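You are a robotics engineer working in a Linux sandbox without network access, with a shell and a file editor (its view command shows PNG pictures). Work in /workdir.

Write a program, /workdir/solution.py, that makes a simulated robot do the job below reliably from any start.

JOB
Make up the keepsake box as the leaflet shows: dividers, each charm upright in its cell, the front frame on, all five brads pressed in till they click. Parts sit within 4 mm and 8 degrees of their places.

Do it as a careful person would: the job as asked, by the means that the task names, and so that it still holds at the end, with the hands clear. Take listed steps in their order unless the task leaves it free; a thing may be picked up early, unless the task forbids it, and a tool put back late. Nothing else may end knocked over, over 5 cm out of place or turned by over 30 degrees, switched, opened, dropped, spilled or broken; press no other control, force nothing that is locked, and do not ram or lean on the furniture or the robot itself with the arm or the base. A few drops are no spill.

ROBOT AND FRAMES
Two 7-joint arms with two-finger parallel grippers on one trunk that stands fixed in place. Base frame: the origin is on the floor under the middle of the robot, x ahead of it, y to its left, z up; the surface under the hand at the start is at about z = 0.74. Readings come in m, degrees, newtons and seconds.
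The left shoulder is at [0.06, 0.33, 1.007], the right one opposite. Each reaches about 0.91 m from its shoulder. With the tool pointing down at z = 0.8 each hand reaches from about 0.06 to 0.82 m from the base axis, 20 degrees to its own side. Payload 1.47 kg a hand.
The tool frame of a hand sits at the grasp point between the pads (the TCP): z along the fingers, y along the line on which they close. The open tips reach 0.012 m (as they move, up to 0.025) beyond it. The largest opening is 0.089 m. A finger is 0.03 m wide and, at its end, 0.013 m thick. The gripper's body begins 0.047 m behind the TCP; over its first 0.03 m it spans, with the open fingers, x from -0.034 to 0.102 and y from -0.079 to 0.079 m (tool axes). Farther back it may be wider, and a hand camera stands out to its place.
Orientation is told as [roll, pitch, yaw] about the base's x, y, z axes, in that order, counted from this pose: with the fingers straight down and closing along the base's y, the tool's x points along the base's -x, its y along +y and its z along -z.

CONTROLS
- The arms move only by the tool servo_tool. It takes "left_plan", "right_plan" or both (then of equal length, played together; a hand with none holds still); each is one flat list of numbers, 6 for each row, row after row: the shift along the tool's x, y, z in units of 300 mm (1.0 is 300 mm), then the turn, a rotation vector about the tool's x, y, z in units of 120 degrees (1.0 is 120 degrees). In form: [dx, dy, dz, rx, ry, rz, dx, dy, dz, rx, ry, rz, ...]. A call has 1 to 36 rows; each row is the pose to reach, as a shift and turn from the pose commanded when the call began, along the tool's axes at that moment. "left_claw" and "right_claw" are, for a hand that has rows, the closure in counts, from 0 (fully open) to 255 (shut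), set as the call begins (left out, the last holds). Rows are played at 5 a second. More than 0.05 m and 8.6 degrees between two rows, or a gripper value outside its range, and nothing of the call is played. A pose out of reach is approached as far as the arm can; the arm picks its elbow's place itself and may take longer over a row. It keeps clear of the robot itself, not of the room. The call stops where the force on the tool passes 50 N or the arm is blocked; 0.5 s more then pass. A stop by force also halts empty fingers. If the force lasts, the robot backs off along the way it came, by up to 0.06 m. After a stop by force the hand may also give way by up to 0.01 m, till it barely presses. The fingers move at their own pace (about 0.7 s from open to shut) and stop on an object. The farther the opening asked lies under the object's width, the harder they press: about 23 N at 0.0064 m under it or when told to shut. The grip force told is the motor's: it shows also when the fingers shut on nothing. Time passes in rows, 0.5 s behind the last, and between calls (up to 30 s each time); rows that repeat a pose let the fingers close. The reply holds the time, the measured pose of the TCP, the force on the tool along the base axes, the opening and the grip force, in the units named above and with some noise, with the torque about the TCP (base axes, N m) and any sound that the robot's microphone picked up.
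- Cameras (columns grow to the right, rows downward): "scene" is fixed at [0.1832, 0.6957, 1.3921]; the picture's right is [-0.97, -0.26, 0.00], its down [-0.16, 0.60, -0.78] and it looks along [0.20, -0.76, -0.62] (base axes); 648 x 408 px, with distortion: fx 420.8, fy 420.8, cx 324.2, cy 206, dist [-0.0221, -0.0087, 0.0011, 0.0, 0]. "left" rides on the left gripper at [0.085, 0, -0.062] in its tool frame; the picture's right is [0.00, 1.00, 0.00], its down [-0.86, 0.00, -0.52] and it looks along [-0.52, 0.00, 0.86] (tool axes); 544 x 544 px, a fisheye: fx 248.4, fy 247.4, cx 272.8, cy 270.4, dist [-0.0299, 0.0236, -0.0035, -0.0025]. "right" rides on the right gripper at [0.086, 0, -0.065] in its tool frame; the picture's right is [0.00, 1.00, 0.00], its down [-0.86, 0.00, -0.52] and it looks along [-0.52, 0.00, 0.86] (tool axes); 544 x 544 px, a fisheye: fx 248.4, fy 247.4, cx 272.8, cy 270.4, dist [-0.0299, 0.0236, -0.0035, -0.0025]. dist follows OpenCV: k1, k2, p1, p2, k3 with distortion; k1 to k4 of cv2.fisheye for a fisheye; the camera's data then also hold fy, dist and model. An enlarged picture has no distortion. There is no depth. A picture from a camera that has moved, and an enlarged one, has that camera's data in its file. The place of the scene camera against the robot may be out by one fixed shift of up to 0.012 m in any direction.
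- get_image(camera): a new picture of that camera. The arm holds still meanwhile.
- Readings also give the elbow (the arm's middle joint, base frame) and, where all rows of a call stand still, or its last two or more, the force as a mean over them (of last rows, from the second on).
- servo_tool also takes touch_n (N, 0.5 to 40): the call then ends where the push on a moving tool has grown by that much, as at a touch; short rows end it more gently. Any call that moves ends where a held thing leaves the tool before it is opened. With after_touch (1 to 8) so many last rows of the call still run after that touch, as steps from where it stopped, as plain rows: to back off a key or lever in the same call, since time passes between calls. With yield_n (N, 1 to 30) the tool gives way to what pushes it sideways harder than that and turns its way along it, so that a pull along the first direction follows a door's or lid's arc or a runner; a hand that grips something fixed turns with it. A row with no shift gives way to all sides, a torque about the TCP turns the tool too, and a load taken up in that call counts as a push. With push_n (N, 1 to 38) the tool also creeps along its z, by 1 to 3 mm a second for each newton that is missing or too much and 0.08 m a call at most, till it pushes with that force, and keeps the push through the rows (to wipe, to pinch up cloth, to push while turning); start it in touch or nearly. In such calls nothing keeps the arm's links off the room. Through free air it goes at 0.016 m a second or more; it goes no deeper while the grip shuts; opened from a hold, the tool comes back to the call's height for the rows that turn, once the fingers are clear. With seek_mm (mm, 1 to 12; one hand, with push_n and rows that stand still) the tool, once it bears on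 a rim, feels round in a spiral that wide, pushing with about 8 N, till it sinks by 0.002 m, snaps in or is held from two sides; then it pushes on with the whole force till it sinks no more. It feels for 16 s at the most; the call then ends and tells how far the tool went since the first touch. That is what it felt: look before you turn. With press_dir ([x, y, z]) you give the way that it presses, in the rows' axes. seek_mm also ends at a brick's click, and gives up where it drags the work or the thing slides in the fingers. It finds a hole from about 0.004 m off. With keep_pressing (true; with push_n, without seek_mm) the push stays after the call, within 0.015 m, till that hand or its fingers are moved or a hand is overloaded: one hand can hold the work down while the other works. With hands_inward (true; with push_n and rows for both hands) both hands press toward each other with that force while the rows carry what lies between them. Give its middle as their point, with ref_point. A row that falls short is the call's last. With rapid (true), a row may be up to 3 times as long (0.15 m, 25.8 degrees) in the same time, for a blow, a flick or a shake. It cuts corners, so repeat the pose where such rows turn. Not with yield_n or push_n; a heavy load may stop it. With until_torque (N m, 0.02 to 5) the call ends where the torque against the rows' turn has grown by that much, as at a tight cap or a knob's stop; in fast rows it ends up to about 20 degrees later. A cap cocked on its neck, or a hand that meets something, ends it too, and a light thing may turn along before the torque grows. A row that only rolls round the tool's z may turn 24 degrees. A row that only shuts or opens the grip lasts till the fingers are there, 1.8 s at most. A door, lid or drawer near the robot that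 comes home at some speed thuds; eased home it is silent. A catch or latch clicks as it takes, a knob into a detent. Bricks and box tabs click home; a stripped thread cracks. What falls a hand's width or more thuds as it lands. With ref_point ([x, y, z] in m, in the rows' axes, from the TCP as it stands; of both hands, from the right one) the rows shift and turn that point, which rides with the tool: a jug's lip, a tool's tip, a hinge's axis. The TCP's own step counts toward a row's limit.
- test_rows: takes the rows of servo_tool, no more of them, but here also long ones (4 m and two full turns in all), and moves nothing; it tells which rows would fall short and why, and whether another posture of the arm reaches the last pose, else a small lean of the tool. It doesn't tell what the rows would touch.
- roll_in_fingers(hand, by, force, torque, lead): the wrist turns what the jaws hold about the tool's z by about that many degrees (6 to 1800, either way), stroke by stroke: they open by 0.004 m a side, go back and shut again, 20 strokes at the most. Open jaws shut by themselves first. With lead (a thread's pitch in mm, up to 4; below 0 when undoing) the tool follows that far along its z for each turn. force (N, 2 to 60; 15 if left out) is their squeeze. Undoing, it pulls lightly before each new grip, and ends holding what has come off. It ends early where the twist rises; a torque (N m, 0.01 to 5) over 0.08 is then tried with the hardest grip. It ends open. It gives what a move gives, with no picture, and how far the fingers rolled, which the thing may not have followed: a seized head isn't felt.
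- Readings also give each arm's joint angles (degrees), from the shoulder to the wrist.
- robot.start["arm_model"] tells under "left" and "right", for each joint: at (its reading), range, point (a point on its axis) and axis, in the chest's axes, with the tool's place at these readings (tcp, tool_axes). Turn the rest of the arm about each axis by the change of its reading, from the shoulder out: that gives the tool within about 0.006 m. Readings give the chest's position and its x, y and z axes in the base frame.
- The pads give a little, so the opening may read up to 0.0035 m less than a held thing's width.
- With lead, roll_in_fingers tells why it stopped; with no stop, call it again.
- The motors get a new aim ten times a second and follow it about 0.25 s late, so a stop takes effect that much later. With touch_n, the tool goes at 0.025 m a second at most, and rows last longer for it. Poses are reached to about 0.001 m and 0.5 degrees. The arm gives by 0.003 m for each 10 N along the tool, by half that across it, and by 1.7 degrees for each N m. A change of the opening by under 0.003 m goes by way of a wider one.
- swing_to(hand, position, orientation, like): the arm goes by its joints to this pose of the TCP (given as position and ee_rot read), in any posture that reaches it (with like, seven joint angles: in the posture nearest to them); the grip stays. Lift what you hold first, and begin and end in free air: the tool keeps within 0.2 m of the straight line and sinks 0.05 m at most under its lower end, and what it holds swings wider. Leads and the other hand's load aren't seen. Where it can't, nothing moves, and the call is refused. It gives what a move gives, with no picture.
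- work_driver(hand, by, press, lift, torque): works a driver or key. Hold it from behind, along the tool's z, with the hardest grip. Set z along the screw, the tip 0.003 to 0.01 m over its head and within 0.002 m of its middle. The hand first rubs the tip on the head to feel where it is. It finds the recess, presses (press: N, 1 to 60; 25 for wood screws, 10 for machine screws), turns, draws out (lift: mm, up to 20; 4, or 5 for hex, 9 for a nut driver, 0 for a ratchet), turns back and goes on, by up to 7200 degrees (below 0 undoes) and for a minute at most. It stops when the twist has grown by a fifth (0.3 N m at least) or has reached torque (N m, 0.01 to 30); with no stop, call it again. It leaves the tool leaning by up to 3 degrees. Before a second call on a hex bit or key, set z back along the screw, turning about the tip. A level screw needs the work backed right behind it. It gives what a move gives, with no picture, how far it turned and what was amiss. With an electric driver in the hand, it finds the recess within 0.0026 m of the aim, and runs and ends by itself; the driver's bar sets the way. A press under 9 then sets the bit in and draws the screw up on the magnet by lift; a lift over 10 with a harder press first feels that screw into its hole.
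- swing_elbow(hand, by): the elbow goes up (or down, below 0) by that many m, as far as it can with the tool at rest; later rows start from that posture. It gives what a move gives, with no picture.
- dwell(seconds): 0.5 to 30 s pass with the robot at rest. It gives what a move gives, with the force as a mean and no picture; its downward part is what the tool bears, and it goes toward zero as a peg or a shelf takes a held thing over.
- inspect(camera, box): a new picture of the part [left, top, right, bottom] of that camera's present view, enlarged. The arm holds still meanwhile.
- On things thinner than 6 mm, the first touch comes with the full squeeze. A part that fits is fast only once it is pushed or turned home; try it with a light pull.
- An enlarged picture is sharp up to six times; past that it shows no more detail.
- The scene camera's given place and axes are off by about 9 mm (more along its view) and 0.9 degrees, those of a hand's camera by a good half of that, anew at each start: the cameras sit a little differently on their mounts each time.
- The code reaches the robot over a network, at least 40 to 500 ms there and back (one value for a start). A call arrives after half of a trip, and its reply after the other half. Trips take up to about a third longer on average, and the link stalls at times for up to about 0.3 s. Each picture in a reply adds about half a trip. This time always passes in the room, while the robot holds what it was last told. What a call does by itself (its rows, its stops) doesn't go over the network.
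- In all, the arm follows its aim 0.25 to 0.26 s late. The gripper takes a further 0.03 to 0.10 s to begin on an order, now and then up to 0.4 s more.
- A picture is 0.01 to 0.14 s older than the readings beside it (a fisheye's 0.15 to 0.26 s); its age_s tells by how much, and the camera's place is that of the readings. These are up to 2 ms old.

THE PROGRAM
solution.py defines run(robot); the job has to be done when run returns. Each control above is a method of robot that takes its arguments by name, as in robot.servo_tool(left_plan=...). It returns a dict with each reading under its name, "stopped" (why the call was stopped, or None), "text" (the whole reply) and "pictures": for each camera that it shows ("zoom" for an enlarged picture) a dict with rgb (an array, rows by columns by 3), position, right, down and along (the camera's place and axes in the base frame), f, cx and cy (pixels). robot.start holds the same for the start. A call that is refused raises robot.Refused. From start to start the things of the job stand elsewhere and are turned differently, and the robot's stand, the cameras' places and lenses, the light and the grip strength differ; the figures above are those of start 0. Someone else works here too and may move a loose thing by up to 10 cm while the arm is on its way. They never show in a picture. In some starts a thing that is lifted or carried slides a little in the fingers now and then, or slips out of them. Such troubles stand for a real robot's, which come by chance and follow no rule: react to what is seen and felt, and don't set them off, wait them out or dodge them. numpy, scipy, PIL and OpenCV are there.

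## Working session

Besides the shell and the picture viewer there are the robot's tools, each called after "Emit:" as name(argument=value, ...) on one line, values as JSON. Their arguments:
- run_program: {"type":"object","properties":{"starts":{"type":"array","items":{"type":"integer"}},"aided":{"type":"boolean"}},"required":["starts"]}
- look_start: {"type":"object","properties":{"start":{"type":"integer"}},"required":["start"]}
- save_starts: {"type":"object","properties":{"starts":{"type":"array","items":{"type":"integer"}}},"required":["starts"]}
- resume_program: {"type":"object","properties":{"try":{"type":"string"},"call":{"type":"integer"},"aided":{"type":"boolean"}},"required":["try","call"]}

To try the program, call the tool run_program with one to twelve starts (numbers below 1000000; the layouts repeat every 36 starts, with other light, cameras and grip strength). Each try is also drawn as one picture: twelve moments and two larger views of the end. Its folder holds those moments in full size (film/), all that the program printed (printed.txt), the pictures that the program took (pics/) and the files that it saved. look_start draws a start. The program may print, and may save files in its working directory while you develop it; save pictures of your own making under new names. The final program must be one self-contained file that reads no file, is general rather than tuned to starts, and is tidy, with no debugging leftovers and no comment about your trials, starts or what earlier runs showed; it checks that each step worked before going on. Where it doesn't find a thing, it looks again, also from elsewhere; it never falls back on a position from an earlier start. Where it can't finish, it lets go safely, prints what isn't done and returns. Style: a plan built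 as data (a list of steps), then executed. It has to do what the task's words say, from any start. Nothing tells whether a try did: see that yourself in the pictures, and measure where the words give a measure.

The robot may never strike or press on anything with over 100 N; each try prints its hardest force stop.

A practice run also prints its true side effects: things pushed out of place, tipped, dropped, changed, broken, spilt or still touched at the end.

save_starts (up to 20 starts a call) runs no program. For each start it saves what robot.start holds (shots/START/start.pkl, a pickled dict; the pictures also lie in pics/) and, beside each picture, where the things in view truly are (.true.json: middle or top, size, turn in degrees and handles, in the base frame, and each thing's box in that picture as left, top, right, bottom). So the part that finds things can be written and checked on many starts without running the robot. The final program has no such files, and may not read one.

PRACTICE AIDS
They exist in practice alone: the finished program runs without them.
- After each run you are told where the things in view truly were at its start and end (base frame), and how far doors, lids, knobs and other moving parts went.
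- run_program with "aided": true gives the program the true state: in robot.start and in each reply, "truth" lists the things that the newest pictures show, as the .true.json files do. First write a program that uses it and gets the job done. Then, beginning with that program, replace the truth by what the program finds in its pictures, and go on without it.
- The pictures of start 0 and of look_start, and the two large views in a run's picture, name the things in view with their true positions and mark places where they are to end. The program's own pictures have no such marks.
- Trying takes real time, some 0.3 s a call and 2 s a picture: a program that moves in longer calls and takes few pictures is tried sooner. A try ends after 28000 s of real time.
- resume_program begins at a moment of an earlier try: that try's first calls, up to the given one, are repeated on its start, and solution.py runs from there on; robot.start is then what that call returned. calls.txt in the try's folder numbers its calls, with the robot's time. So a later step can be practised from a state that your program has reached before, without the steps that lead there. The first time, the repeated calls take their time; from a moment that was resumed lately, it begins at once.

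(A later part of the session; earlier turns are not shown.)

```bash
cd /workdir; cat src/g_room.py src/h_planner.py; cat dev/build.sh dev/load.py
```

```text
# ------------------------------------------------------------------------------------------------------ getting about

ATTITUDES = np.array([turn("z", way) @ turn("y", tilt) @ turn("z", yaw - way) @ TOOL_DOWN for tilt in (0, 14, 28, 40)
                      for way in (range(0, 360, 45) if tilt else [0]) for yaw in range(0, 360, 30)])


def furniture(box):
    """The table, the mat, the wall and, with room to spare, the leaflet that leans behind the box."""
    leaflet = block((0, 60), (-195, 255), (0, 305)).moved(shift(0.132, 0, -0.009) @ turn("y", 28))
    solids = [block((-240, 360), (-1500, 600), (-60, -9)), block((-211, 112), (-360, 362), (-9, 0)),
              block((350, 500), (-1500, 1500), (-60, 1500)), leaflet]
    return [solid.moved(box) for solid in solids]


def slant(tools):
    """The angle in degrees between the fingers and straight down."""
    return np.degrees(np.arccos(np.clip(-tools[..., 2, 2], -1, 1)))


def viewpoint(hand, point, distance, obstacles, earlier=(), leaning=False):
    """The cost and the tool pose of the handiest look at the point from a side that the earlier tool poses lack."""
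    tools = ATTITUDES.copy()
    tools[:, :3, 3] = point - tools[:, :3, :3] @ (CAMERA + CAMERA_AIM * distance)
    joints, margin = hand.arm.solve(tools)
    steepness = np.degrees(np.arccos(-(tools[:, :3, :3] @ CAMERA_AIM)[:, 2]))
    cost = np.abs(joints - hand.joints).max(axis=1) / 4 + ((steepness - 22) / 22) ** 2
    cost += (slant(tools) / 40) ** 2 * (not leaning) + np.maximum(0, 1 - margin / 20)
    for other in earlier:
        apart = np.degrees(np.arccos(np.clip((tools[:, :3, :3] * other[:3, :3]).sum(axis=1), -1, 1)))
        cost += 3 * np.maximum(0, 1 - apart[:, 0] / 80) + 4 * leaning * np.maximum(0, 1 - apart[:, 2] / 40)
    free = (margin > 4) & (clearance(tools, hand.balls(), obstacles) > 0.02)
    cost = np.where(free, cost, np.inf)
    return cost.min(), tools[cost.argmin()]


def joint_way(arm, first, last):
    shares = np.linspace(0, 1, 41)
    return shares, arm.forward(first + shares[:, None] * (last - first))[0]


def stays_clear(poses, balls, obstacles, margin):
    """Whether a way keeps the margin; near its ends it need keep no more than the ends do."""
    room = clearance(poses, balls, obstacles, margin)
    needed = np.interp(np.linspace(0, 1, len(poses)), (0, 0.2, 0.8, 1), (room[0], margin, margin, room[-1]))
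    return (room >= needed - 2 * MM).all()


def route(arm, start, goal, balls, obstacles, margin):
    """Rows that lead from one tool pose to another, in reach and clear of the obstacles; None if there are none."""
    shares, poses = joint_way(arm, *arm.solve([start, goal])[0])
    for end, index, weight in ((start, 0, 1 - shares), (goal, -1, shares)):
        error = Rotation.from_matrix(end[:3, :3] @ poses[index, :3, :3].T).as_rotvec()
        poses[:, :3, :3] = Rotation.from_rotvec(weight[:, None] * error).as_matrix() @ poses[:, :3, :3]
    flat = np.array([start[:2, 3], goal[:2, 3]]) - arm.shoulder[:2]
    radius = np.interp(shares, (0, 1), np.linalg.norm(flat, axis=1))
    bearing = np.interp(shares, (0, 1), np.arctan2(flat[:, 1], flat[:, 0]))
    height = np.interp(shares, (0, 1), (start[2, 3], goal[2, 3]))
    bulge = np.minimum(1, 6 * np.minimum(shares, 1 - shares))
    detours = itertools.product((0, 0.03, 0.07, 0.12, 0.2, -0.04, -0.1), (0, 0.015, 0.04, 0.08, 0.15))
    for inward, lift in sorted(detours, key=lambda detour: abs(detour[0]) + 3 * detour[1]):
        poses[:, 0, 3] = arm.shoulder[0] + (radius - inward * bulge) * np.cos(bearing)
        poses[:, 1, 3] = arm.shoulder[1] + (radius - inward * bulge) * np.sin(bearing)
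        poses[:, 2, 3] = height + lift * bulge
        if stays_clear(poses, balls, obstacles, margin) and (arm.solve(poses[3:-3:2])[1] > 0).all():
            return paced(poses)
    return None


def paced(poses, pace=0.038, turn_pace=7.8):
    """The same way in rows of even effort."""
    steps = [gap(a, b) for a, b in zip(poses, poses[1:])]
    effort = np.cumsum([0] + [max(distance / pace, angle / turn_pace, 1e-6) for distance, angle in steps])
    places = np.interp(np.linspace(0, effort[-1], int(effort[-1]) + 2)[1:], effort, np.arange(len(poses)))
    return [between(poses[int(place)], poses[min(int(place) + 1, len(poses) - 1)], place % 1) for place in places]


def travel(hand, goal, obstacles):
    """Takes the hand, and what it holds, to a tool pose through free air."""
    balls = hand.balls()
    joints = hand.arm.solve([goal])[0][0]
    far = np.abs(joints - hand.joints).max() > np.radians(15)
    if far and hand.load is None and stays_clear(joint_way(hand.arm, hand.joints, joints)[1], balls, obstacles, 0.03):
        hand.swing(goal, joints)
    else:
        rows = route(hand.arm, hand.aim, goal, balls, obstacles, 0.012)
        if rows is None:
            raise Trouble("there is no clear way for the arm")
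        hand.play(rows + [goal])
    distance, angle = gap(hand.tool, goal)
    if distance > 6 * MM or angle > 3:
        raise Trouble(f"the {hand.name} hand did not get to where it was sent ({hand.readings['stopped']})")


# ----------------------------------------------------------------------------------------------------- choosing holds

HOVER = 0.055


@dataclass
class Move:
    """One carry: the hand, the width it grips, its pose at the pick, the part's pose in it, and where that goes."""
    hand: Hand
    width: float
    pick: np.ndarray
    held: np.ndarray
    goal: np.ndarray
    final: bool


def hold_costs(hands, shape, pinch, place, obstacles, play, drop, budget):
    """What each hold costs with the part at that place: an array over hands, the part's spins, attitudes and spots.

    Holds that would cost more than the budget are not looked into."""
    tools = place @ shape.spins[:, None, None] @ pinch.tools
    samples = tools[:, :, tools.shape[2] // 10]
    slanted = (slant(samples) / 35) ** 2
    posture = np.full((len(hands), *slanted.shape), np.inf)
    tried = (slanted < 3.6) & (slanted + pinch.costs.min(axis=1) < budget)
    for index, hand in enumerate(hands if tried.any() else ()):
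        margin = hand.arm.solve([*samples[tried], *(shift(z=HOVER) @ samples[tried])])[1].reshape(2, -1).min(axis=0)
        posture[index, tried] = np.where(margin > 3, slanted[tried] + np.maximum(0, 1 - margin / 25), np.inf)
    wanted = posture.min(axis=0)[..., None] + pinch.costs < budget
    fit = np.full(wanted.shape, np.inf)
    for lift in np.arange(0, drop + 1e-6, 2 * MM):
        lifted = shift(z=lift) @ tools[wanted]
        fingers = clearance(lifted, finger_balls(pinch.width, play), obstacles, 2.5 * MM)
        clear = fingers > 0.5 * MM
        body = np.zeros(len(lifted))
        body[clear] = clearance(lifted[clear], body_balls(pinch.width + play), obstacles, 15 * MM)
        cost = 120 * lift + 0.3 * (1 - fingers / (2.5 * MM)) + 0.8 * (1 - body / (15 * MM))
        fit[wanted] = np.where(body > 1 * MM, cost, np.inf)
        wanted &= ~np.isfinite(fit)
    return posture[..., None] + fit


def choose_move(hands, shape, start, goal, obstacles, stages, habits):
    """The first carry on the cheapest way from start to goal, by way of the stages if need be; or None.

    The habits are an extra cost for each hand."""
    def survey(place, play, drop, budget):
        return [hold_costs(hands, shape, pinch, place, obstacles, play, drop, budget) for pinch in shape.pinches]

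    def best_of(costs):
        return np.concatenate([cost.min(axis=1).reshape(len(hands), -1) for cost in costs], axis=1)

    own = np.concatenate([pinch.costs.ravel() for pinch in shape.pinches]) + 1.5
    places, to_go = [goal], np.zeros(1)
    for budget, good in ((1.3, 3.4), (2.6, 5.5), (6, 6.5)):
        picks, puts = survey(start, PICK_PLAY, 0, budget), [survey(goal, PUT_PLAY, shape.drop, budget)]
        first = own + best_of(picks) + np.array(habits)[:, None]
        if (first + best_of(puts[0])).min() < good:
            break
    else:
        places += stages() if np.isfinite(first).any() else []
        puts += [survey(place, PUT_PLAY, 2 * MM, 4.5) for place in places[1:]]
        bests = np.array([best_of(put) for put in puts])
        links = np.array([(own + best + bests).min(axis=(1, 2)) for best in bests])
        to_go = np.array([0.0, *links[1:, 0]])
        for _ in range(2):
            to_go = np.minimum(to_go, (links + to_go).min(axis=1))
    totals = np.array([first + best_of(put) + rest for put, rest in zip(puts, to_go)])
    if not np.isfinite(totals).any():
        return None
    target, hand, hold = np.unravel_index(totals.argmin(), totals.shape)
    holds = [(index, *cell) for index, pinch in enumerate(shape.pinches) for cell in np.ndindex(pinch.costs.shape)]
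    index, attitude, spot = holds[hold]
    pinch = shape.pinches[index]
    here, there = (shape.spins[costs[index][hand, :, attitude, spot].argmin()] for costs in (picks, puts[target]))
    tool = pinch.tools[attitude, spot]
    return Move(hands[hand], pinch.width, start @ here @ tool, inverse(tool), places[target] @ there, target == 0)


#!/bin/bash
# build.sh [extra files]: concatenates the modules (and dev overlays) into solution.py
cd /workdir; cat src/[a-y]*_*.py "$@" > solution.py; python3 -c "import ast;ast.parse(open('solution.py').read())"
import os; os.environ['OMP_NUM_THREADS']='1'
import glob,pickle,time,sys,json
exec(compile(''.join(open(f).read() for f in sorted(glob.glob('/workdir/src/[a-y]*_*.py'))),'ALL','exec'))
sys.path.insert(0,'/workdir/dev')
from sheet2 import truth,org
np.set_printoptions(precision=4,suppress=True,linewidth=170)
class Fake: pass
def rawview(path,mount=None,white=None):
    d=pickle.load(open(path,'rb')); p=d['picture']
    if mount is None: mount=inverse(d['tool'])@pose(p['position'],Rotation.from_matrix(np.array([p['right'],p['down'],p['along']]).T).as_matrix())@d['mount']
    v=View(p,d['tool'],mount,np.full(3,200.) if white is None else white,[b.moved(d['tool']) for b in hand_blocks(d['opening'])]); v.meta=d
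    return v
def loadview(path):
    d,n=os.path.split(path); h='left' if n.startswith(('left','frame','strip','short','leaf')) else 'right'
    cal=pickle.load(open(f'{d}/{h}_calB.pk','rb'))
    return rawview(path,cal['mount'],cal.get('white'))
DATA=sorted(glob.glob('/workdir/runs/01[12]_start*'),key=lambda d:int(d.split('start')[-1]))
def num(d): return int(d.split('start')[-1])
def truebox(s): o=org(truth(s)); return shift(0.438+o[0],0.005+o[1],0.749)
CH=['blue snowflake','yellow balloon','green bird','pink cat','red heart','cream birdcage','teal key','purple flower','orange camera']
def tpose(t,shape):
    R=turn('z',t['yaw']+90+(90 if shape is SHORT else 0))
    return pose(t['centre'])@R@pose(-shape.middle-(np.array([0,0,1*MM]) if len(shape.trimmings) else 0))
def overlay(kind,view,place,tag='',colour=(0,255,0)):
    im=view.rgb.copy()
    if place is not None:
        p,a,o,c=edge_marks(kind,view,place,1*MM)
        for q,oo,cc in zip(view.project(p),o,c):
            cv2.circle(im,tuple(np.round(q*8).astype(int).tolist()),9,colour if abs(oo)<0.5*MM and cc>.25 else (255,0,255),-1,cv2.LINE_AA,3)
    im=im[::-1,::-1].copy(); cv2.putText(im,tag,(4,26),0,0.9,(255,0,0),2); return im
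def sheet(ims,cols=4,scale=0.7,out='/workdir/view/a.png'):
    ims=[cv2.resize(i,None,fx=scale,fy=scale,interpolation=cv2.INTER_AREA) for i in ims]
    ims+=[ims[0]*0]*(-len(ims)%cols)
    cv2.imwrite(out,np.vstack([np.hstack(ims[i:i+cols]) for i in range(0,len(ims),cols)])[...,::-1])

def groundof(s): return furniture(truebox(s))+BOX.blocks(truebox(s))
```

```bash
cd /workdir; cat dev/data1.py; cat dev/t_brad.py dev/t_big.py dev/t_plan.py; cat dev/recal.py
```

```text
import pickle,json,glob
def save(v,name,**k):
    pickle.dump(dict(picture=v.picture,tool=v.tool,mount=inverse(v.given)@v.pose,opening=0.0888,**k),open(name+'.pkl','wb'))
def run(robot):
    np.set_printoptions(precision=4,suppress=True,linewidth=150)
    rd=dict(robot.start); hands=[Hand(robot,n,rd) for n in ('left','right')]; L,R=hands
    T={}
    def note():
        for t in rd.get('truth',[]): T[(t['name'],tuple(t['centre']))]=t
    note()
    box,_=spot_box(L._view(robot.start['pictures']['left']),0.749)
    furn=furniture(shift(*box[:3,3]))+[block((-230,120),(-450,400),(0,35)).moved(shift(*box[:3,3]))]
    park={'left':pose((0.32,0.58,1.05))@turn('z',90)@TOOL_DOWN,'right':pose((0.32,-0.55,1.05))@turn('z',90)@TOOL_DOWN}
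    def go(h,point,dist,earlier=(),leaning=False):
        c,t=viewpoint(h,point,dist,furn,earlier,leaning)
        if not np.isfinite(c): print('no viewpoint',point); return None
        travel(h,t,furn); h.play([h.aim]); return t
    travel(R,park['right'],furn)
    for h in hands:
        sight=[];tools=[]
        for k,dist in enumerate((0.29,0.24,0.24,0.26)):
            tools.append(go(h,apply(box,[0,0,BOX_TOP]),dist,tools,k>0))
            if k==0:
                v=h.look(); save(v,f'{h.name}_calw'); box,sc=spot_box(v,0.749)
            v=h.look_closely(apply(box,BOX_HOLES*[1.25,1.25,1])); save(v,f'{h.name}_cal{k}')
            opts=[box@turn('z',a) for a in ((0,90,180,270) if k==0 else (0,))]
            fs=[spot_holes(v,b,BOX_HOLES,2.3*MM,0.02) for b in opts]
            i=int(np.argmax([len(f) for f in fs])); box=opts[i]; sight.append((v,fs[i]))
            box,h.mount,mis=fit_holes(sight,box,BOX_HOLES,[.02,.02,.01,.005,.005,.2],True)
            print(h.name,k,'slant %.0f'%slant(tools[-1]),[len(f) for f in fs],box[:3,3],'%.2f'%heading(box),h.mount[:3,3]*1000,'mis %.2f'%(mis*1000),rd['time'])
        pickle.dump(dict(box=box,mount=h.mount),open(f'{h.name}_cal.pk','wb'))
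        pts=[(-0.1,0.24),(-0.13,0.0)] if h is L else [(-0.1,-0.3),(0.12,-0.28)]
        for k,p in enumerate(pts):
            if go(h,apply(box,[*p,0]),0.3) is not None: save(h.look(),f'{h.name}_survey{k}'); note()
        if h is L:
            todo=[('frame',apply(box,[0.005,0.243,0.01]),0.26,0.13)]+[(f'strip{k}',apply(box,[-0.15,0.241+y,0.02]),0.17,0.055) for k,y in enumerate((-0.085,0,0.085))]
            todo+=[('short',np.array(t['centre']),0.2,0.085) for t in T.values() if t['name']=='short divider'][:1]
        else:
            todo=[('long',np.array(t['centre']),0.2,0.095) for t in T.values() if t['name']=='long divider'][:1]
            todo+=[(t['name'].split()[0],np.array(t['centre']),0.18,0.042) for t in T.values() if 'mount' in t['name']]
        for nm,p,dist,rad in todo:
            tools=[]
            for k in range(2):
                try: t=go(h,p,dist,tools)
                except Trouble as e: print('trouble',nm,e); continue
                if t is None: continue
                tools.append(t)
                save(h.look_closely(p+rad*np.array([[1,0,0],[-1,0,0],[0,1,0],[0,-1,0],[.7,.7,0],[.7,-.7,0],[-.7,.7,0],[-.7,-.7,0]])),f'{nm}_{k}',point=p,truth=rd.get('truth')); note()
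        if h is L:
            lf=apply(box,[0.21,0.03,0.11]); 
            t=pose(lf-np.array([0.25,0,-0.2]))@turn('y',-15)@TOOL_DOWN
            try:
                travel(h,t,furn); h.play([h.aim]); save(h.look(),'leafw')
                save(h.look_closely(apply(box,[[0.15,-0.18,0],[0.15,0.05,0],[0.19,-0.18,0.08],[0.19,0.05,0.08]])),'leaf')
            except Trouble as e: print('trouble leaf',e)
            travel(L,park['left'],furn)
    pickle.dump(list(T.values()),open('truth.pk','wb')); print('time',rd['time'])
exec(open('/workdir/dev/load.py').read())
ims=[]; NV=int(sys.argv[1]); R=[]
for d in DATA:
    s=num(d); box=truebox(s); known=[]; G=groundof(s)
    v0=loadview(f'{d}/left_survey0.pkl'); p=apply(box,[-.13,.24,0])
    sc,P=candidate(BRAD_STRIP,v0,p,.16,[],[]); f=locate(BRAD_STRIP,[v0],P,.01,G); e=(inverse(box)@f.place)
    print(s,'strip %.2f q %.2f'%(sc,f.agreement),e[:3,3]*1000,'%.1f %.1f'%(heading(e),lean(e))); G+=STRIP.blocks(f.place)
    for kind,n in ((FLOWER_BRAD,1),(BRASS_BRAD,4)):
        tried=[]
        for i in range(n):
            sc,m=candidate(kind,v0,p,.16,known,tried)
            best=None
            for k in range(3):
                vs=[loadview(f'{d}/strip{k}_{j}.pkl') for j in range(NV)]
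                if all(v.shows(m+np.array([[.012,.012,0],[-.012,-.012,-.02],[.012,-.012,-.01],[-.012,.012,.0]])).all() for v in vs): best=vs
            if best is None: print('   unseen %.2f'%sc,m); tried.append(m); continue
            t0=time.time(); f=locate(kind,best,m,.02,G,known=known); e=inverse(box)@f.place
            ok=np.abs(e[:3,3]*1000-[-157,241+47*round((e[1,3]*1000-241)/47),22]).max()<1.2 and lean(e)<3 and f.agreement>.6
            if ok: R.append([*(e[:3,3]*1000-[-157,241+47*round((e[1,3]*1000-241)/47),22]),f.agreement,sc,time.time()-t0,n])
            else:
                print('  ',kind.name,'%.2f q %.2f'%(sc,f.agreement),(e[:3,3]*1000).round(1),'lean %.0f'%lean(e),'%.1fs'%(time.time()-t0))
                im=overlay(kind,best[-1],f.place); c=(543-best[-1].project(apply(f.place,kind.shape.middle) if f.agreement else m)).clip(110,433).astype(int)
                im=cv2.resize(im[c[1]-110:c[1]+110,c[0]-110:c[0]+110],(400,400)); cv2.putText(im,f'{s} {f.agreement:.2f} {lean(e):.0f}',(4,26),0,0.9,(255,0,0),2); ims.append(im)
            tried.append(m)
            if f.agreement>.5: known.append((kind.shape,f.place))
R=np.array(R)
for n in (1,4): r=R[R[:,-1]==n]; print(len(r),r.mean(0),r.std(0),r.min(0))
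sheet(ims[:24],6,.66)
exec(open('/workdir/dev/load.py').read())
rng=np.random.default_rng(0); NV=int(sys.argv[1]); ims=[]
for nm,tn,kind,reach in (('long','long divider',LONG_DIVIDER,.012),('short','short divider',SHORT_DIVIDER,.012),('frame','front frame',FRONT_FRAME,.03)):
  for d in DATA:
    s=num(d)
    if not os.path.exists(f'{d}/{nm}_1.pkl'): continue
    vs=[loadview(f'{d}/{nm}_{k}.pkl') for k in range(NV)]
    t=min((t for t in truth(s) if t['name']==tn),key=lambda t:np.linalg.norm(t['centre']-vs[0].meta['point']))
    p=np.array(t['centre'])+rng.normal(0,.004,3); p[2]=.749; t0=time.time()
    f=locate(kind,vs,p,reach,groundof(s)); P,q=f.place,f.agreement
    e=(apply(P,kind.shape.middle)-t['centre'])*1000
    print(s,nm,e.round(1),'head %.1f yaw %.0f lean %.1f/%d q %.2f %.1fs'%(heading(P),t['yaw'],lean(P),t['tilt'],q,time.time()-t0))
    if s in (1,5,12,29): ims.append(overlay(kind,vs[-1],P,f'{s} {q:.2f}'))
sheet(ims,4,0.75,'/workdir/view/b.png')
import time;t=time.time()
exec(open('/workdir/dev/load.py').read())
print('load',time.time()-t,[ (len(s.edges),[np.isfinite(p.costs).sum() for p in s.pinches]) for s in (LONG,CHARM,FRAME,BRASS,FLOWER)])
CH=['blue snowflake','yellow balloon','green bird','pink cat','red heart','cream birdcage','teal key','purple flower','orange camera']
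def tpose(t,shape):
    R=turn('z',t['yaw']+90+(90 if shape is SHORT else 0))
    return pose(t['centre'])@R@pose(-shape.middle-(np.array([0,0,1*MM]) if shape is CHARM else 0))
if __name__=='__main__':
  for s in map(int,sys.argv[1:]):
    d=pickle.load(open(f'shots/{s}/start.pkl','rb')); T=truth(s); o=org(T); r=Fake(); r.start=d
    hands=[Hand(r,h,dict(d)) for h in ('left','right')]
    box=shift(0.4385+o[0],0.005+o[1],0.749)
    loose=[]; steps=[]
    for nm,sh,goals in [('long divider',LONG,[shift(x*CELL_PITCH[0]/2,0,BOX_FLOOR) for x in (1,-1)]),('short divider',SHORT,[shift(0,y*CELL_PITCH[1]/2,BOX_FLOOR) for y in (1,-1)])]+[(c+' mount',CHARM,[shift((1-i//3)*CELL_PITCH[0],(1-i%3)*CELL_PITCH[1],BOX_FLOOR)]) for i,c in enumerate(CH)]+[('front frame',FRAME,[shift(z=FRAME_SEAT)])]:
        ts=[t for t in T if t['name']==nm]
        for t,g in zip(ts,goals):
            p=tpose(t,sh)
            if t['tilt'] not in (0,180): p=raised(p,0.003)
            steps.append([nm,sh,p,box@g])
    strip=box@shift(-0.1575,0.241,0)
    for y,hole,sh in ((0,0,FLOWER),(-0.094,2,BRASS),(-0.047,4,BRASS),(0.047,1,BRASS),(0.094,3,BRASS)):
        steps.append(['brad',sh,strip@shift(0,y,0.022),box@shift(*HOLES[hole],FRAME_TOP)])
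    out=[];t0=time.time()
    for i,(nm,sh,p,g) in enumerate(steps):
        obs=furniture(box)+BOX.blocks(box)+STRIP.blocks(strip)+[b for j,(n2,s2,p2,g2) in enumerate(steps) if j!=i for b in s2.blocks(g2 if j<i else p2)]
        m=choose_move(hands,sh,p,g,obs,lambda:[],(0,0))
        if m is None: out.append(nm[:4]+':NONE'); continue
        put=m.goal@inverse(m.held); tip=apply(inverse(m.held),[0,0,tip_reach(m.width)])/MM
        lift=next(l for l in range(0,9) if clearance([raised(put,l*MM)],finger_balls(m.width,PUT_PLAY),obs)[0]>0)
        out.append(f"{nm[:4]}:{m.hand.name[0]}{slant(m.pick):.0f}/z{tip[2]:.0f}+{lift}")
    print(s,'dx%.2f dy%.2f'%tuple(o[:2]),*out,'%.0fs'%(time.time()-t0))
exec(open('/workdir/dev/load.py').read())
for d in DATA:
  s=num(d); out=[]
  for h in ('left','right'):
    box=truebox(s); sight=[]
    m=rawview(f'{d}/{h}_cal0.pkl').mount
    for k in range(4):
        v=rawview(f'{d}/{h}_cal{k}.pkl',m); sight.append((v,spot_holes(v,box,BOX_HOLES,2.3*MM,0.02)))
    box,m,mis=fit_holes(sight,box,BOX_HOLES,[.02,.02,.01,.002,.002,.2],True)
    w=rawview(f'{d}/{h}_calw.pkl',m)
    def med(v,pts):
        pts=np.array(pts); ok=v.shows(pts); return np.median(v.sample(v.project(pts[ok])[None])[0],axis=0)
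    rim=apply(box,[(x,y,BOX_TOP) for x in np.linspace(-.07,.07,20) for y in (-.094,.094)]+[(x,y,BOX_TOP) for y in np.linspace(-.08,.08,20) for x in (-.082,.082)])
    mat=apply(box,[(x,y,0) for x in np.linspace(-.2,.1,20) for y in np.linspace(-.35,.35,30)])
    tab=apply(box,[(x,y,-.009) for x in np.linspace(-.2,.1,20) for y in (-.5,-.45,.42,.45,.5)])
    R,M,Tb=[med(w,p) for p in (rim,mat,tab)]
    pickle.dump(dict(box=box,mount=m,white=R/[0.85,0.81,0.73]),open(f'{d}/{h}_calB.pk','wb'))
    e=inverse(truebox(s))@box
    print(s,h[0],np.round(e[:3,3]*1000,1),'%.2f mis %.2f'%(heading(e),mis*1000),'table',Tb,'mat/t',np.round(M/Tb,2),'rim/t',np.round(R/Tb,2),'rim/mat',np.round(R/M,2))
```

View /workdir/start0/pics/000_scene.png

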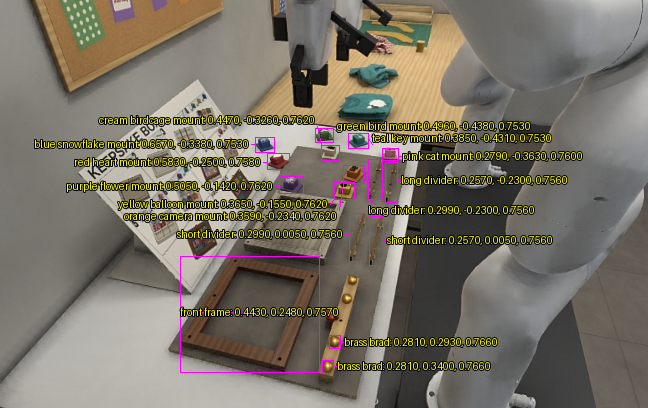

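View /workdir/start0/pics/000_left.png

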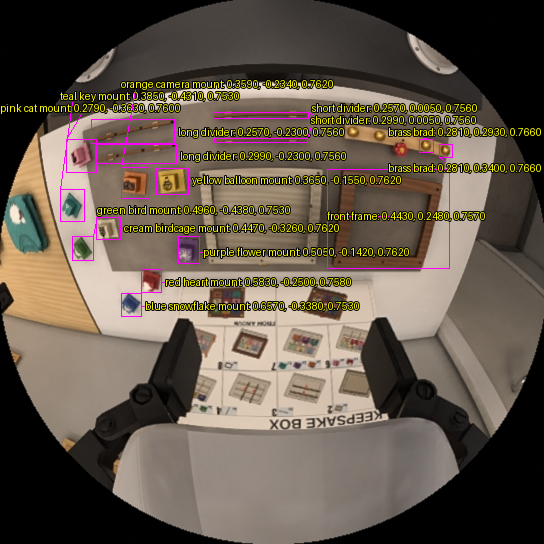

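```bash
cd /workdir; cat dev/ex6.py dev/ex7.py dev/exh.py | head -200; ls runs; cat dev/sheet2.py | head -30
```

```text
import pickle
np.set_printoptions(precision=4,suppress=True,linewidth=150)
def save(v,name):
    pickle.dump(dict(v.picture,tool=v.tool,mount=inverse(v.given)@v.pose),open(name+'.pkl','wb'))
def T(x,y,z,yaw=0,tilt=0): return pose([x,y,z])@turn('z',yaw)@turn('y',tilt)@TOOL_DOWN
def go(h,t):
    q,m=h.arm.solve([t]); return h.swing(t,q[0])
def say(h,tag,rep=None):
    print(tag,h.read('position'),h.read('ee_rot'),'w',h.opening,'F',h.read('ft_force'),'T',h.read('wrist_torque'),'g',h.read('gripper_force'),'|',rep['text'].split('time:')[0][:400] if rep else '', [ (k,v) for k,v in (rep or {}).items() if 'sound' in k])
def tr(rep,name):
    print('   truth',[(t['centre'],t['yaw'],t['tilt'],t['foot_top_z']) for t in rep['truth'] if t['name']==name])
def run(robot):
    rd=dict(robot.start); L=Hand(robot,'left',rd); R=Hand(robot,'right',rd)
    L.mount=nudge([-0.0056,-0.0018,-0.0147,*np.radians([-0.25,0.14,-0.15])])
    bx,by=0.439,0.0055
    go(L,T(0.32,0.58,1.05,90))
    # calibration views for the right camera
    for i,(d,y,t) in enumerate([(0.26,90,10),(0.26,180,25),(0.26,270,10),(0.28,350,10),(0.28,70,-12)]):
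        o=T(0,0,0,y,t); o[:3,3]=np.array([bx,by,0.771])-o[:3,:3]@(CAMERA+CAMERA_AIM*d); go(R,o); R.play([R.aim]); save(R.look(),f'cr{i}')
    # floor height
    R.set_opening(0.0); go(R,T(bx,by,0.83,90)); R.grip(0)
    say(R,'floor',R.glide(T(bx,by,0.775,90),0.003,touch_n=2))
    R.glide(T(bx,by,0.83,90))
    for k,(x0,xs) in enumerate([(0.299,0.0244),(0.257,-0.0244)]):
        R.set_opening(0.02); go(R,T(x0,-0.23,0.85,90)); R.play([R.aim]*2)
        save(R.look_closely([[x0,-0.32,0.763],[x0,-0.14,0.763]]),f'dv{k}')
        R.glide(T(x0,-0.23,0.778,90),0.015); say(R,'at')
        say(R,'grip',R.grip(0))
        R.glide(T(x0,-0.23,0.82,90),0.01); say(R,'lift')
        R.glide(T(bx+xs,by,0.82,90)); R.glide(T(bx+xs,by,0.804,90),0.005); say(R,'over')
        save(R.look(),f'dh{k}'); tr(rd,'long divider')
        save(R.look_closely([[bx+xs,by-0.09,0.775]]),f'dhz{k}')
        say(R,'down',R.glide(T(bx+xs,by,0.782,90),0.002,touch_n=4))
        if R.tool[2,3]>0.79:
            rep=R.play([R.aim]*5,push_n=8,seek_mm=2); say(R,'seek',rep); print(rep['text'])
        say(R,'open',R.grip(0.014))
        R.glide(raised(R.aim,0.08)); save(R.look(),f'da{k}'); tr(rd,'long divider')
    # charm
    R.set_opening(0.045); go(R,T(0.365,-0.155,0.86,90)); R.play([R.aim]*2)
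    save(R.look_closely([[0.365,-0.155,0.765]]),'c0')
    R.glide(T(0.365,-0.155,0.783,90),0.015); say(R,'grip',R.grip(0))
    R.glide(T(0.365,-0.155,0.83,90),0.015); say(R,'lift')
    save(R.look_closely([[0.365,-0.155,0.81]]),'c1')
    R.glide(T(bx+0.0488,by,0.83,90));
    say(R,'down',R.glide(T(bx+0.0488,by,0.785,90),0.003,touch_n=3))
    say(R,'open',R.grip(0.036))
    R.glide(raised(R.aim,0.08)); save(R.look(),f'c2'); tr(rd,'yellow balloon mount')
    go(R,T(0.32,-0.55,1.05,90))
    # frame
    L.set_opening(0.04); go(L,T(0.443,0.248+0.093,0.86,0)); L.play([L.aim]*2)
    L.glide(T(0.443,0.341,0.779,0),0.015); say(L,'grip',L.grip(0))
    L.glide(T(0.443,0.341,0.88,0),0.01); say(L,'lift'); save(L.look(),'f0'); tr(rd,'front frame')
    go(R,T(0.38,-0.02,0.87,90,-45)); R.play([R.aim]); save(R.look(),'f1'); save(R.look_closely([[0.36,0.16,0.86],[0.36,0.3,0.86]]),'f2')
    say(L,'held')
def snd(rep): return [l for l in rep['text'].split('\n') if not l.startswith(('left_','right_','chest','time','left joints','right joints'))]
def run(robot):
    st=pickle.load(open('/workdir/shots/0/start.pkl','rb')) if 'arm_model' not in robot.start else robot.start
    rd=dict(st); rd.update(robot.start); L=Hand(robot,'left',rd); R=Hand(robot,'right',rd); L.claw=255
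    bx,by=0.4385,0.005
    go(R,T(0.32,-0.55,1.05,90))
    L.glide(T(bx,by+0.093,0.88,0)); L.glide(T(bx,by+0.093,0.81,0),0.015)
    rep=L.glide(T(bx,by+0.093,0.785,0),0.002,touch_n=3); say(L,'touch'); print(snd(rep)); save(L.look(),'f0'); tr(rd,'front frame')
    rep=L.play([L.aim]*5,push_n=8,seek_mm=2); say(L,'seek'); print(snd(rep)); save(L.look(),'f1'); tr(rd,'front frame')
    L.grip(0.032); L.glide(raised(L.aim,0.1)); save(L.look(),'f2'); tr(rd,'front frame')
    for k,(y0,hx,hy,tilt) in enumerate([(0.152,-0.0818,0.0938,0),(0.199,0.0818,0.0938,-30)]):
        def G(x,y,z):  # head bottom at z
            return pose([x,y,z+0.0012+np.sin(np.radians(abs(tilt)))*0.015])@turn('z',0)@turn('y',tilt)@TOOL_DOWN@shift(x=0,z=-0.0253)@ (np.eye(4))
        L.set_opening(0.03)
        g=pose([0.281,y0,0.7714+0.005])@turn('z',90)@turn('y',tilt)@TOOL_DOWN@shift(x=0.0 if tilt==0 else 0.0,z=-0.0253+0.004) if tilt==0 else pose([0.281,y0,0.7714+0.005])@turn('z',90)@turn('y',tilt)@TOOL_DOWN@shift(x=-0.008*np.sign(tilt)*-1,z=-0.0253+0.001)
        go(L,raised(g,0.06)); L.play([L.aim]); L.glide(g,0.01,touch_n=3); say(L,'at'); L.grip(0); say(L,'grip')
        off=shift(bx+hx-0.281,by+hy-y0,0)
        L.glide(raised(g,0.06),0.008); say(L,'lift'); save(L.look_closely([L.tool[:3,3]-[0,0,0.03]]),f'b{k}')
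        L.glide(raised(off@g,0.06)); L.glide(raised(off@g,0.036),0.01)
        rep=L.glide(raised(off@g,0.011),0.002,touch_n=3); say(L,'touch'); print(snd(rep), 'rel',L.tool[2,3]-g[2,3])
        down=(L.tool[:3,:3].T@-UP).tolist()
        rep=L.play([L.aim]*5,push_n=25,seek_mm=2,press_dir=down); say(L,'seek'); print(snd(rep),'rel',L.tool[2,3]-g[2,3])
        save(L.look_closely([L.tool[:3,3]-[0,0,0.03]]),f'bi{k}')
        L.grip(0.026); L.glide(raised(L.aim,0.05)); L.look(); tr(rd,'brass brad')
        L.set_opening(0); L.glide(T(bx+hx,by+hy,0.83,90)); L.grip(0)
        rep=L.glide(T(bx+hx,by+hy,0.80,90),0.002,touch_n=3); say(L,'top'); print(snd(rep))
        rep=L.play([L.aim]*8,push_n=30); say(L,'press'); print(snd(rep))
        L.glide(raised(L.aim,0.05)); L.look(); tr(rd,'brass brad')
import pickle
np.set_printoptions(precision=4,suppress=True,linewidth=150)
def save(v,name):
    pickle.dump(dict(v.picture,tool=v.tool,mount=inverse(v.given)@v.pose),open(name+'.pkl','wb'))
def T(x,y,z,yaw=0,tilt=0): return pose([x,y,z])@turn('z',yaw)@turn('y',tilt)@TOOL_DOWN
def go(h,t):
    q,m=h.arm.solve([t]); return h.swing(t,q[0])
def say(h,tag,rep=None):
    print(tag,h.read('position'),h.read('ee_rot'),'w',h.opening,'F',h.read('ft_force'),'T',h.read('wrist_torque'),'g',h.read('gripper_force'),'|',rep['text'].split('time:')[0][:400] if rep else '', [ (k,v) for k,v in (rep or {}).items() if 'sound' in k])
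def tr(rep,name):
    print('   truth',[(t['centre'],t['yaw'],t['tilt'],t['foot_top_z']) for t in rep['truth'] if t['name']==name])
002_start1
004_start0
005_start0
005_start14
005_start31
006_start0
007_start0
008_start0
009_start0
010_start0
011_start14
012_start1
012_start10
012_start12
012_start2
012_start25
012_start27
012_start29
012_start31
012_start35
012_start4
012_start5
012_start9
import pickle,numpy as np,cv2,sys,json
sys.path.insert(0,'dev')
from lib0 import *
def truth(s):
    th={}
    for c in ['scene','left','right']:
        for t in json.load(open(f'shots/{s}/pics/000_{c}.true.json'))['things']:
            th[(t['name'],tuple(t['centre']))]=t
    return list(th.values())
def org(T):
    ld=[t for t in T if t['name']=='long divider']
    return np.array([max(t['centre'][0] for t in ld)-0.299,ld[0]['centre'][1]+0.23,0])
def ortho(p,x0,x1,y0,y1,z,res):
    xs=np.arange(x1,x0,-res); ys=np.arange(y1,y0,-res)
    X,Y=np.meshgrid(xs,ys,indexing='ij')
    uv=proj(p,np.stack([X.ravel(),Y.ravel(),np.full(X.size,z)],1)).reshape(*X.shape,2).astype(np.float32)
    return cv2.remap(p['rgb'],uv[...,0],uv[...,1],cv2.INTER_CUBIC)
if __name__=='__main__':
    ims=[]
    for s in range(36):
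        d=pickle.load(open(f'shots/{s}/start.pkl','rb')); o=org(truth(s))
        im=ortho(d['pictures']['left'],o[0]+0.19,o[0]+0.43,o[1]+0.04,o[1]+0.46,0.765,0.0013).copy()
        cv2.putText(im,str(s),(5,25),0,0.8,(255,0,0),2)
        ims.append(im[:184,:322])
    S=np.vstack([np.hstack(ims[i:i+5]+[ims[0]*0]*(5-len(ims[i:i+5]))) for i in range(0,36,5)])
    cv2.imwrite('view/a.png',S[...,::-1])
```

```bash
cd /workdir; for r in runs/00[5-9]* runs/010*; do echo == $r; tail -n 25 $r/printed.txt | cut -c1-420; done | head -150
```

```text
== runs/005_start0
[0. 0. 0.]
== runs/005_start14
[0.2  0.05 0.  ]
== runs/005_start31
[ 0.1  -0.05  0.  ]
== runs/006_start0
ld [ 0.2252 -0.23    0.8561] [0.3389, -0.193, 0.8616] [0.3, -11.7, -0.2] None
sd [0.2252 0.005  0.8561] [0.3328, -0.1833, 0.8616] [0.2, -11.7, -0.1] None
Traceback (most recent call last):
  File "solution.py", line 97, in run
    look(b,'right',[0.28,0.005,0.76],0.2,0,-20,'sd',115)
    ~~~~^^^^^^^^^^^^^^^^^^^^^^^^^^^^^^^^^^^^^^^^^^^^^^^^
  File "solution.py", line 61, in look
    if half: zoom(b,h,pic,X,half,name+'z')
             ~~~~^^^^^^^^^^^^^^^^^^^^^^^^^
  File "solution.py", line 52, in zoom
    return b.pic(cam,name,[int(u-half),int(v-half),int(u+half),int(v+half)])
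           ~~~~~^^^^^^^^^^^^^^^^^^^^^^^^^^^^^^^^^^^^^^^^^^^^^^^^^^^^^^^^^^^^
  File "solution.py", line 31, in pic
    rep=s.r.get_image(camera=cam) if box is None else s.r.inspect(camera=cam,box=box)
                                                      ~~~~~~~~~~~^^^^^^^^^^^^^^^^^^^^
Refused: 609 is not a number from 0 to 544
== runs/007_start0
right_gripper_force: 0.0
right_joint angles: [-57.3, -32.4, 39.6, 126.9, 20.3, 79.8, 153.9]
right_elbow: [0.0223, -0.2086, 1.2757]
left joints allow a turn about the tool's z of: [260.0, -230.0]
chest position: [-0.0, -0.0001, 1.0068]
chest axes: [[1.0, 0.0, 0.0], [0.0, 1.0, 0.0001], [0.0, -0.0001, 1.0]]
time: 95.2
left_position: [0.1031, 0.5991, 0.9527]
left_ee_rot: [-0.1, 0.3, -90.0]
left_ft_force: [-0.1, -0.1, -0.4]
left_wrist_torque: [-0.02, 0.0, -0.05]
left_width: 0.0888
left_gripper_force: 0.2
left_joint angles: [5.8, -90.8, -50.7, 146.8, -56.3, 111.0, 68.7]
left_elbow: [-0.2288, 0.4004, 1.0369]
right_position: [0.4497, 0.0, 0.9001]
right_ee_rot: [0.0, 0.1, 90.1]
right_ft_force: [-0.6, 0.4, -0.5]
right_wrist_torque: [0.0, 0.01, -0.01]
right_width: 0.0889
right_gripper_force: 0.0
right_joint angles: [38.6, 11.8, 1.8, 113.8, -0.6, 54.5, 130.6]
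right_elbow: [0.1449, -0.2597, 1.2831]
chest position: [-0.0, 0.0001, 1.0068]
chest axes: [[1.0, 0.0001, 0.0], [-0.0001, 1.0, 0.0], [0.0, 0.0, 1.0]]
== runs/008_start0
yaw  -0.1  -0.2   0.3   0.1   0.1   0.5
yaw  -0.1   0.8   0.2   0.1   0.1   0.5
yaw   0.0  -0.1   0.6   0.1   0.1   0.5
yaw   0.0   0.0   0.4   0.1   0.1   0.5
yaw   0.0   0.1  -0.6   0.1   0.1   1.0
yaw   0.0   0.1  -0.5   0.1   0.1   1.0
yaw   0.0  -0.1   0.8   0.1   0.1   0.4
yaw   0.0  -0.1   0.8   0.1   0.1   0.5
yaw  -0.2  -0.2  -0.3   0.1   0.1   0.5
yaw  -0.2  -0.2  -0.2   0.1   0.1   0.5
yaw  -0.2  -0.2  -0.2   0.1   0.1   0.0
down  -0.1  -0.1  -2.8   0.1   0.1   0.0
down   0.1  -0.1  -6.1   0.1   0.1   0.0
down   0.3  -0.2  -9.1   0.1   0.1   0.0
down   0.4  -0.3 -12.4   0.1   0.1   0.0
down   0.2  -0.2 -15.0   0.1   0.1   0.0
down   0.4  -0.3 -17.9   0.1   0.1   0.0
down   0.2  -0.2 -20.8   0.1   0.1   0.0
down   0.4  -0.2 -23.9   0.1   0.1   0.0
push   0.3  -0.1 -24.0   0.1   0.1   0.0
push   0.2   0.0 -25.3   0.1   0.1   0.0
push   0.2   0.0 -25.2   0.1   0.1   0.0
push   0.4   0.0 -26.4   0.1   0.1   0.0
push   1.5   0.4 -26.1   0.1   0.1   0.0
push   1.4   0.3 -26.1   0.1   0.1   0.0
== runs/009_start0
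right_position: [0.4135, 0.005, 0.784]
right_ee_rot: [0.0, 0.1, 90.0]
right_ft_force: [-0.9, -0.3, -0.5]
right_mean force: [-1.36, -0.98, 4.77]
right_wrist_torque: [0.0, -0.01, 0.01]
right_width: 0.0051
right_gripper_force: 21.3
right_joint angles: [32.6, 20.3, 10.9, 124.4, -6.6, 35.8, 138.2]
right_elbow: [0.1812, -0.2411, 1.264]
right joints allow a turn about the tool's z of: [40.0, -350.0]
the right tool went since the first touch: [-0.0012, -0.0008, -0.015]
chest position: [-0.0, 0.0, 1.0068]
chest axes: [[1.0, 0.0, 0.0], [0.0, 1.0, 0.0], [0.0, 0.0, 1.0]]
stopped in row 5 (right hand): it sank and bears again, or is held from two sides; the commanded pose is now the measured one
open [0.4135, 0.005, 0.784] [0.0, 0.1, 90.0] w 0.0146 F [-0.3, 0.6, 0.6] T [0.01, -0.04, -0.02] g 0.0 |  []
   truth [([0.463, 0.005, 0.761], -90.0, 0, [0.754, 0.768]), ([0.413, 0.005, 0.761], -90.0, 0, [0.754, 0.768])]
grip [0.3652, -0.1557, 0.7821] [-0.2, 0.0, 90.1] w 0.0281 F [0.5, -0.2, -1.0] T [0.0, -0.02, 0.05] g 22.9 |  []
lift [0.3643, -0.1549, 0.83] [-0.2, 0.0, 90.1] w 0.0281 F [-0.6, 0.3, -1.1] T [-0.02, -0.01, -0.04] g 22.8 |  []
down [0.4877, 0.0052, 0.7948] [-0.2, 0.0, 90.1] w 0.0281 F [-0.2, 0.6, 0.6] T [-0.02, -0.02, 0.0] g 23.1 |  []
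open [0.4876, 0.0063, 0.7946] [-0.2, 0.0, 90.1] w 0.036 F [-0.4, -0.1, 0.3] T [0.01, -0.01, 0.01] g 0.0 |  []
   truth [([0.487, 0.006, 0.767], -91.0, 0, [0.754, 0.78])]
grip [0.4431, 0.3406, 0.7796] [0.1, 0.0, -0.2] w 0.0236 F [0.2, -0.2, 1.4] T [0.05, -0.37, 0.07] g 22.6 |  []
lift [0.4425, 0.3407, 0.8798] [0.2, 0.0, -0.2] w 0.0236 F [0.4, -0.3, -0.6] T [0.12, 0.0, 0.02] g 23.2 |  []
   truth [([0.442, 0.247, 0.85], -90.0, 2, [0.837, 0.862])]
held [0.4421, 0.3407, 0.8792] [0.0, -0.1, -0.2] w 0.0236 F [0.3, -0.9, -1.1] T [0.12, 0.01, 0.02] g 23.3 |  []
== runs/010_start0
grip [0.2818, 0.152, 0.7985] [0.0, -0.2, 89.9] w 0.0177 F [-1.6, 0.1, -0.2] T [-0.04, 0.0, 0.0] g 23.3 |  []
lift [0.2812, 0.152, 0.8589] [-0.1, -0.2, 89.9] w 0.0177 F [0.3, 0.8, -0.6] T [0.02, 0.0, -0.02] g 23.1 |  []
touch [0.3568, 0.0991, 0.8291] [0.0, -0.2, 89.9] w 0.0177 F [-0.6, -0.2, 0.0] T [0.01, -0.03, 0.01] g 23.1 |  []
["stopped in row 4 (left hand): the force on the tool changed by as much as was asked; the commanded pose now lies on the row's line, as far along as the tool got"] rel 0.031399999999999983
seek [0.3559, 0.0984, 0.8073] [-0.1, 0.2, 91.2] w 0.018 F [-1.4, 0.6, 0.8] T [0.02, -0.03, 0.01] g 23.4 |  []
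['the left tool went since the first touch: [-0.0012, 0.0, -0.0218]', 'heard: snap', 'stopped in row 5 (left hand): it sank and bears again, or is held from two sides; the commanded pose is now the measured one'] rel 0.009600000000000053
   truth [([0.281, 0.34, 0.766], -90.0, 0, [0.751, 0.781]), ([0.281, 0.293, 0.766], -90.0, 0, [0.751, 0.781])]
top [0.3573, 0.0985, 0.8181] [0.0, 0.1, 90.3] w 0.0002 F [-0.3, -0.1, 0.7] T [0.0, 0.01, -0.03] g 18.7 |  []
["stopped in row 8 (left hand): the force on the tool changed by as much as was asked; the commanded pose now lies on the row's line, as far along as the tool got"]
press [0.3586, 0.0972, 0.8174] [-0.2, 0.3, 90.3] w 0.0002 F [-8.6, 6.9, 29.6] T [0.18, 0.29, -0.01] g 17.2 |  []
[]
   truth [([0.281, 0.34, 0.766], -90.0, 0, [0.751, 0.781]), ([0.281, 0.293, 0.766], -90.0, 0, [0.751, 0.781])]
at [0.2809, 0.1946, 0.7991] [-0.1, -30.2, 89.9] w 0.0299 F [-0.6, -0.6, -0.7] T [0.02, -0.02, -0.02] g 0.1 |  []
grip [0.2806, 0.1946, 0.7993] [-0.1, -30.1, 89.9] w 0.0176 F [0.2, 0.6, -0.4] T [0.01, 0.0, 0.0] g 23.2 |  []
lift [0.2809, 0.1933, 0.8621] [-0.2, -30.1, 89.9] w 0.0176 F [0.2, 0.1, 0.3] T [-0.01, -0.02, 0.02] g 22.5 |  []
touch [0.5203, 0.0934, 0.8129] [-0.2, -30.2, 89.9] w 0.0176 F [1.0, 1.0, 0.1] T [0.02, 0.0, 0.0] g 23.0 |  []
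[] rel 0.011455582688038146
seek [0.521, 0.0936, 0.8113] [0.3, -29.9, 89.8] w 0.0176 F [-0.8, 0.7, 0.5] T [0.0, -0.03, 0.04] g 23.0 |  []
['the left tool went since the first touch: [0.0004, 0.0001, -0.0005]', 'stopped in row 5 (left hand): it sank and bears again, or is held from two sides; the commanded pose is now the measured one'] rel 0.009855582688038211
   truth [([0.281, 0.34, 0.766], -90.0, 0, [0.751, 0.781]), ([0.281, 0.293, 0.766], -90.0, 0, [0.751, 0.781])]
top [0.5214, 0.0987, 0.8179] [0.2, 0.0, 89.8] w 0.0 F [-0.4, 0.2, 1.1] T [0.02, 0.04, 0.0] g 17.5 |  []
['heard: snap', "stopped in row 7 (left hand): the force on the tool changed by as much as was asked; the commanded pose now lies on the row's line, as far along as the tool got"]
press [0.5233, 0.098, 0.8173] [-0.3, 0.1, 89.7] w 0.0 F [-10.3, 5.0, 29.4] T [0.13, 0.25, -0.02] g 16.8 |  []
[]
   truth [([0.281, 0.34, 0.766], -90.0, 0, [0.751, 0.781]), ([0.281, 0.293, 0.766], -90.0, 0, [0.751, 0.781])]
```

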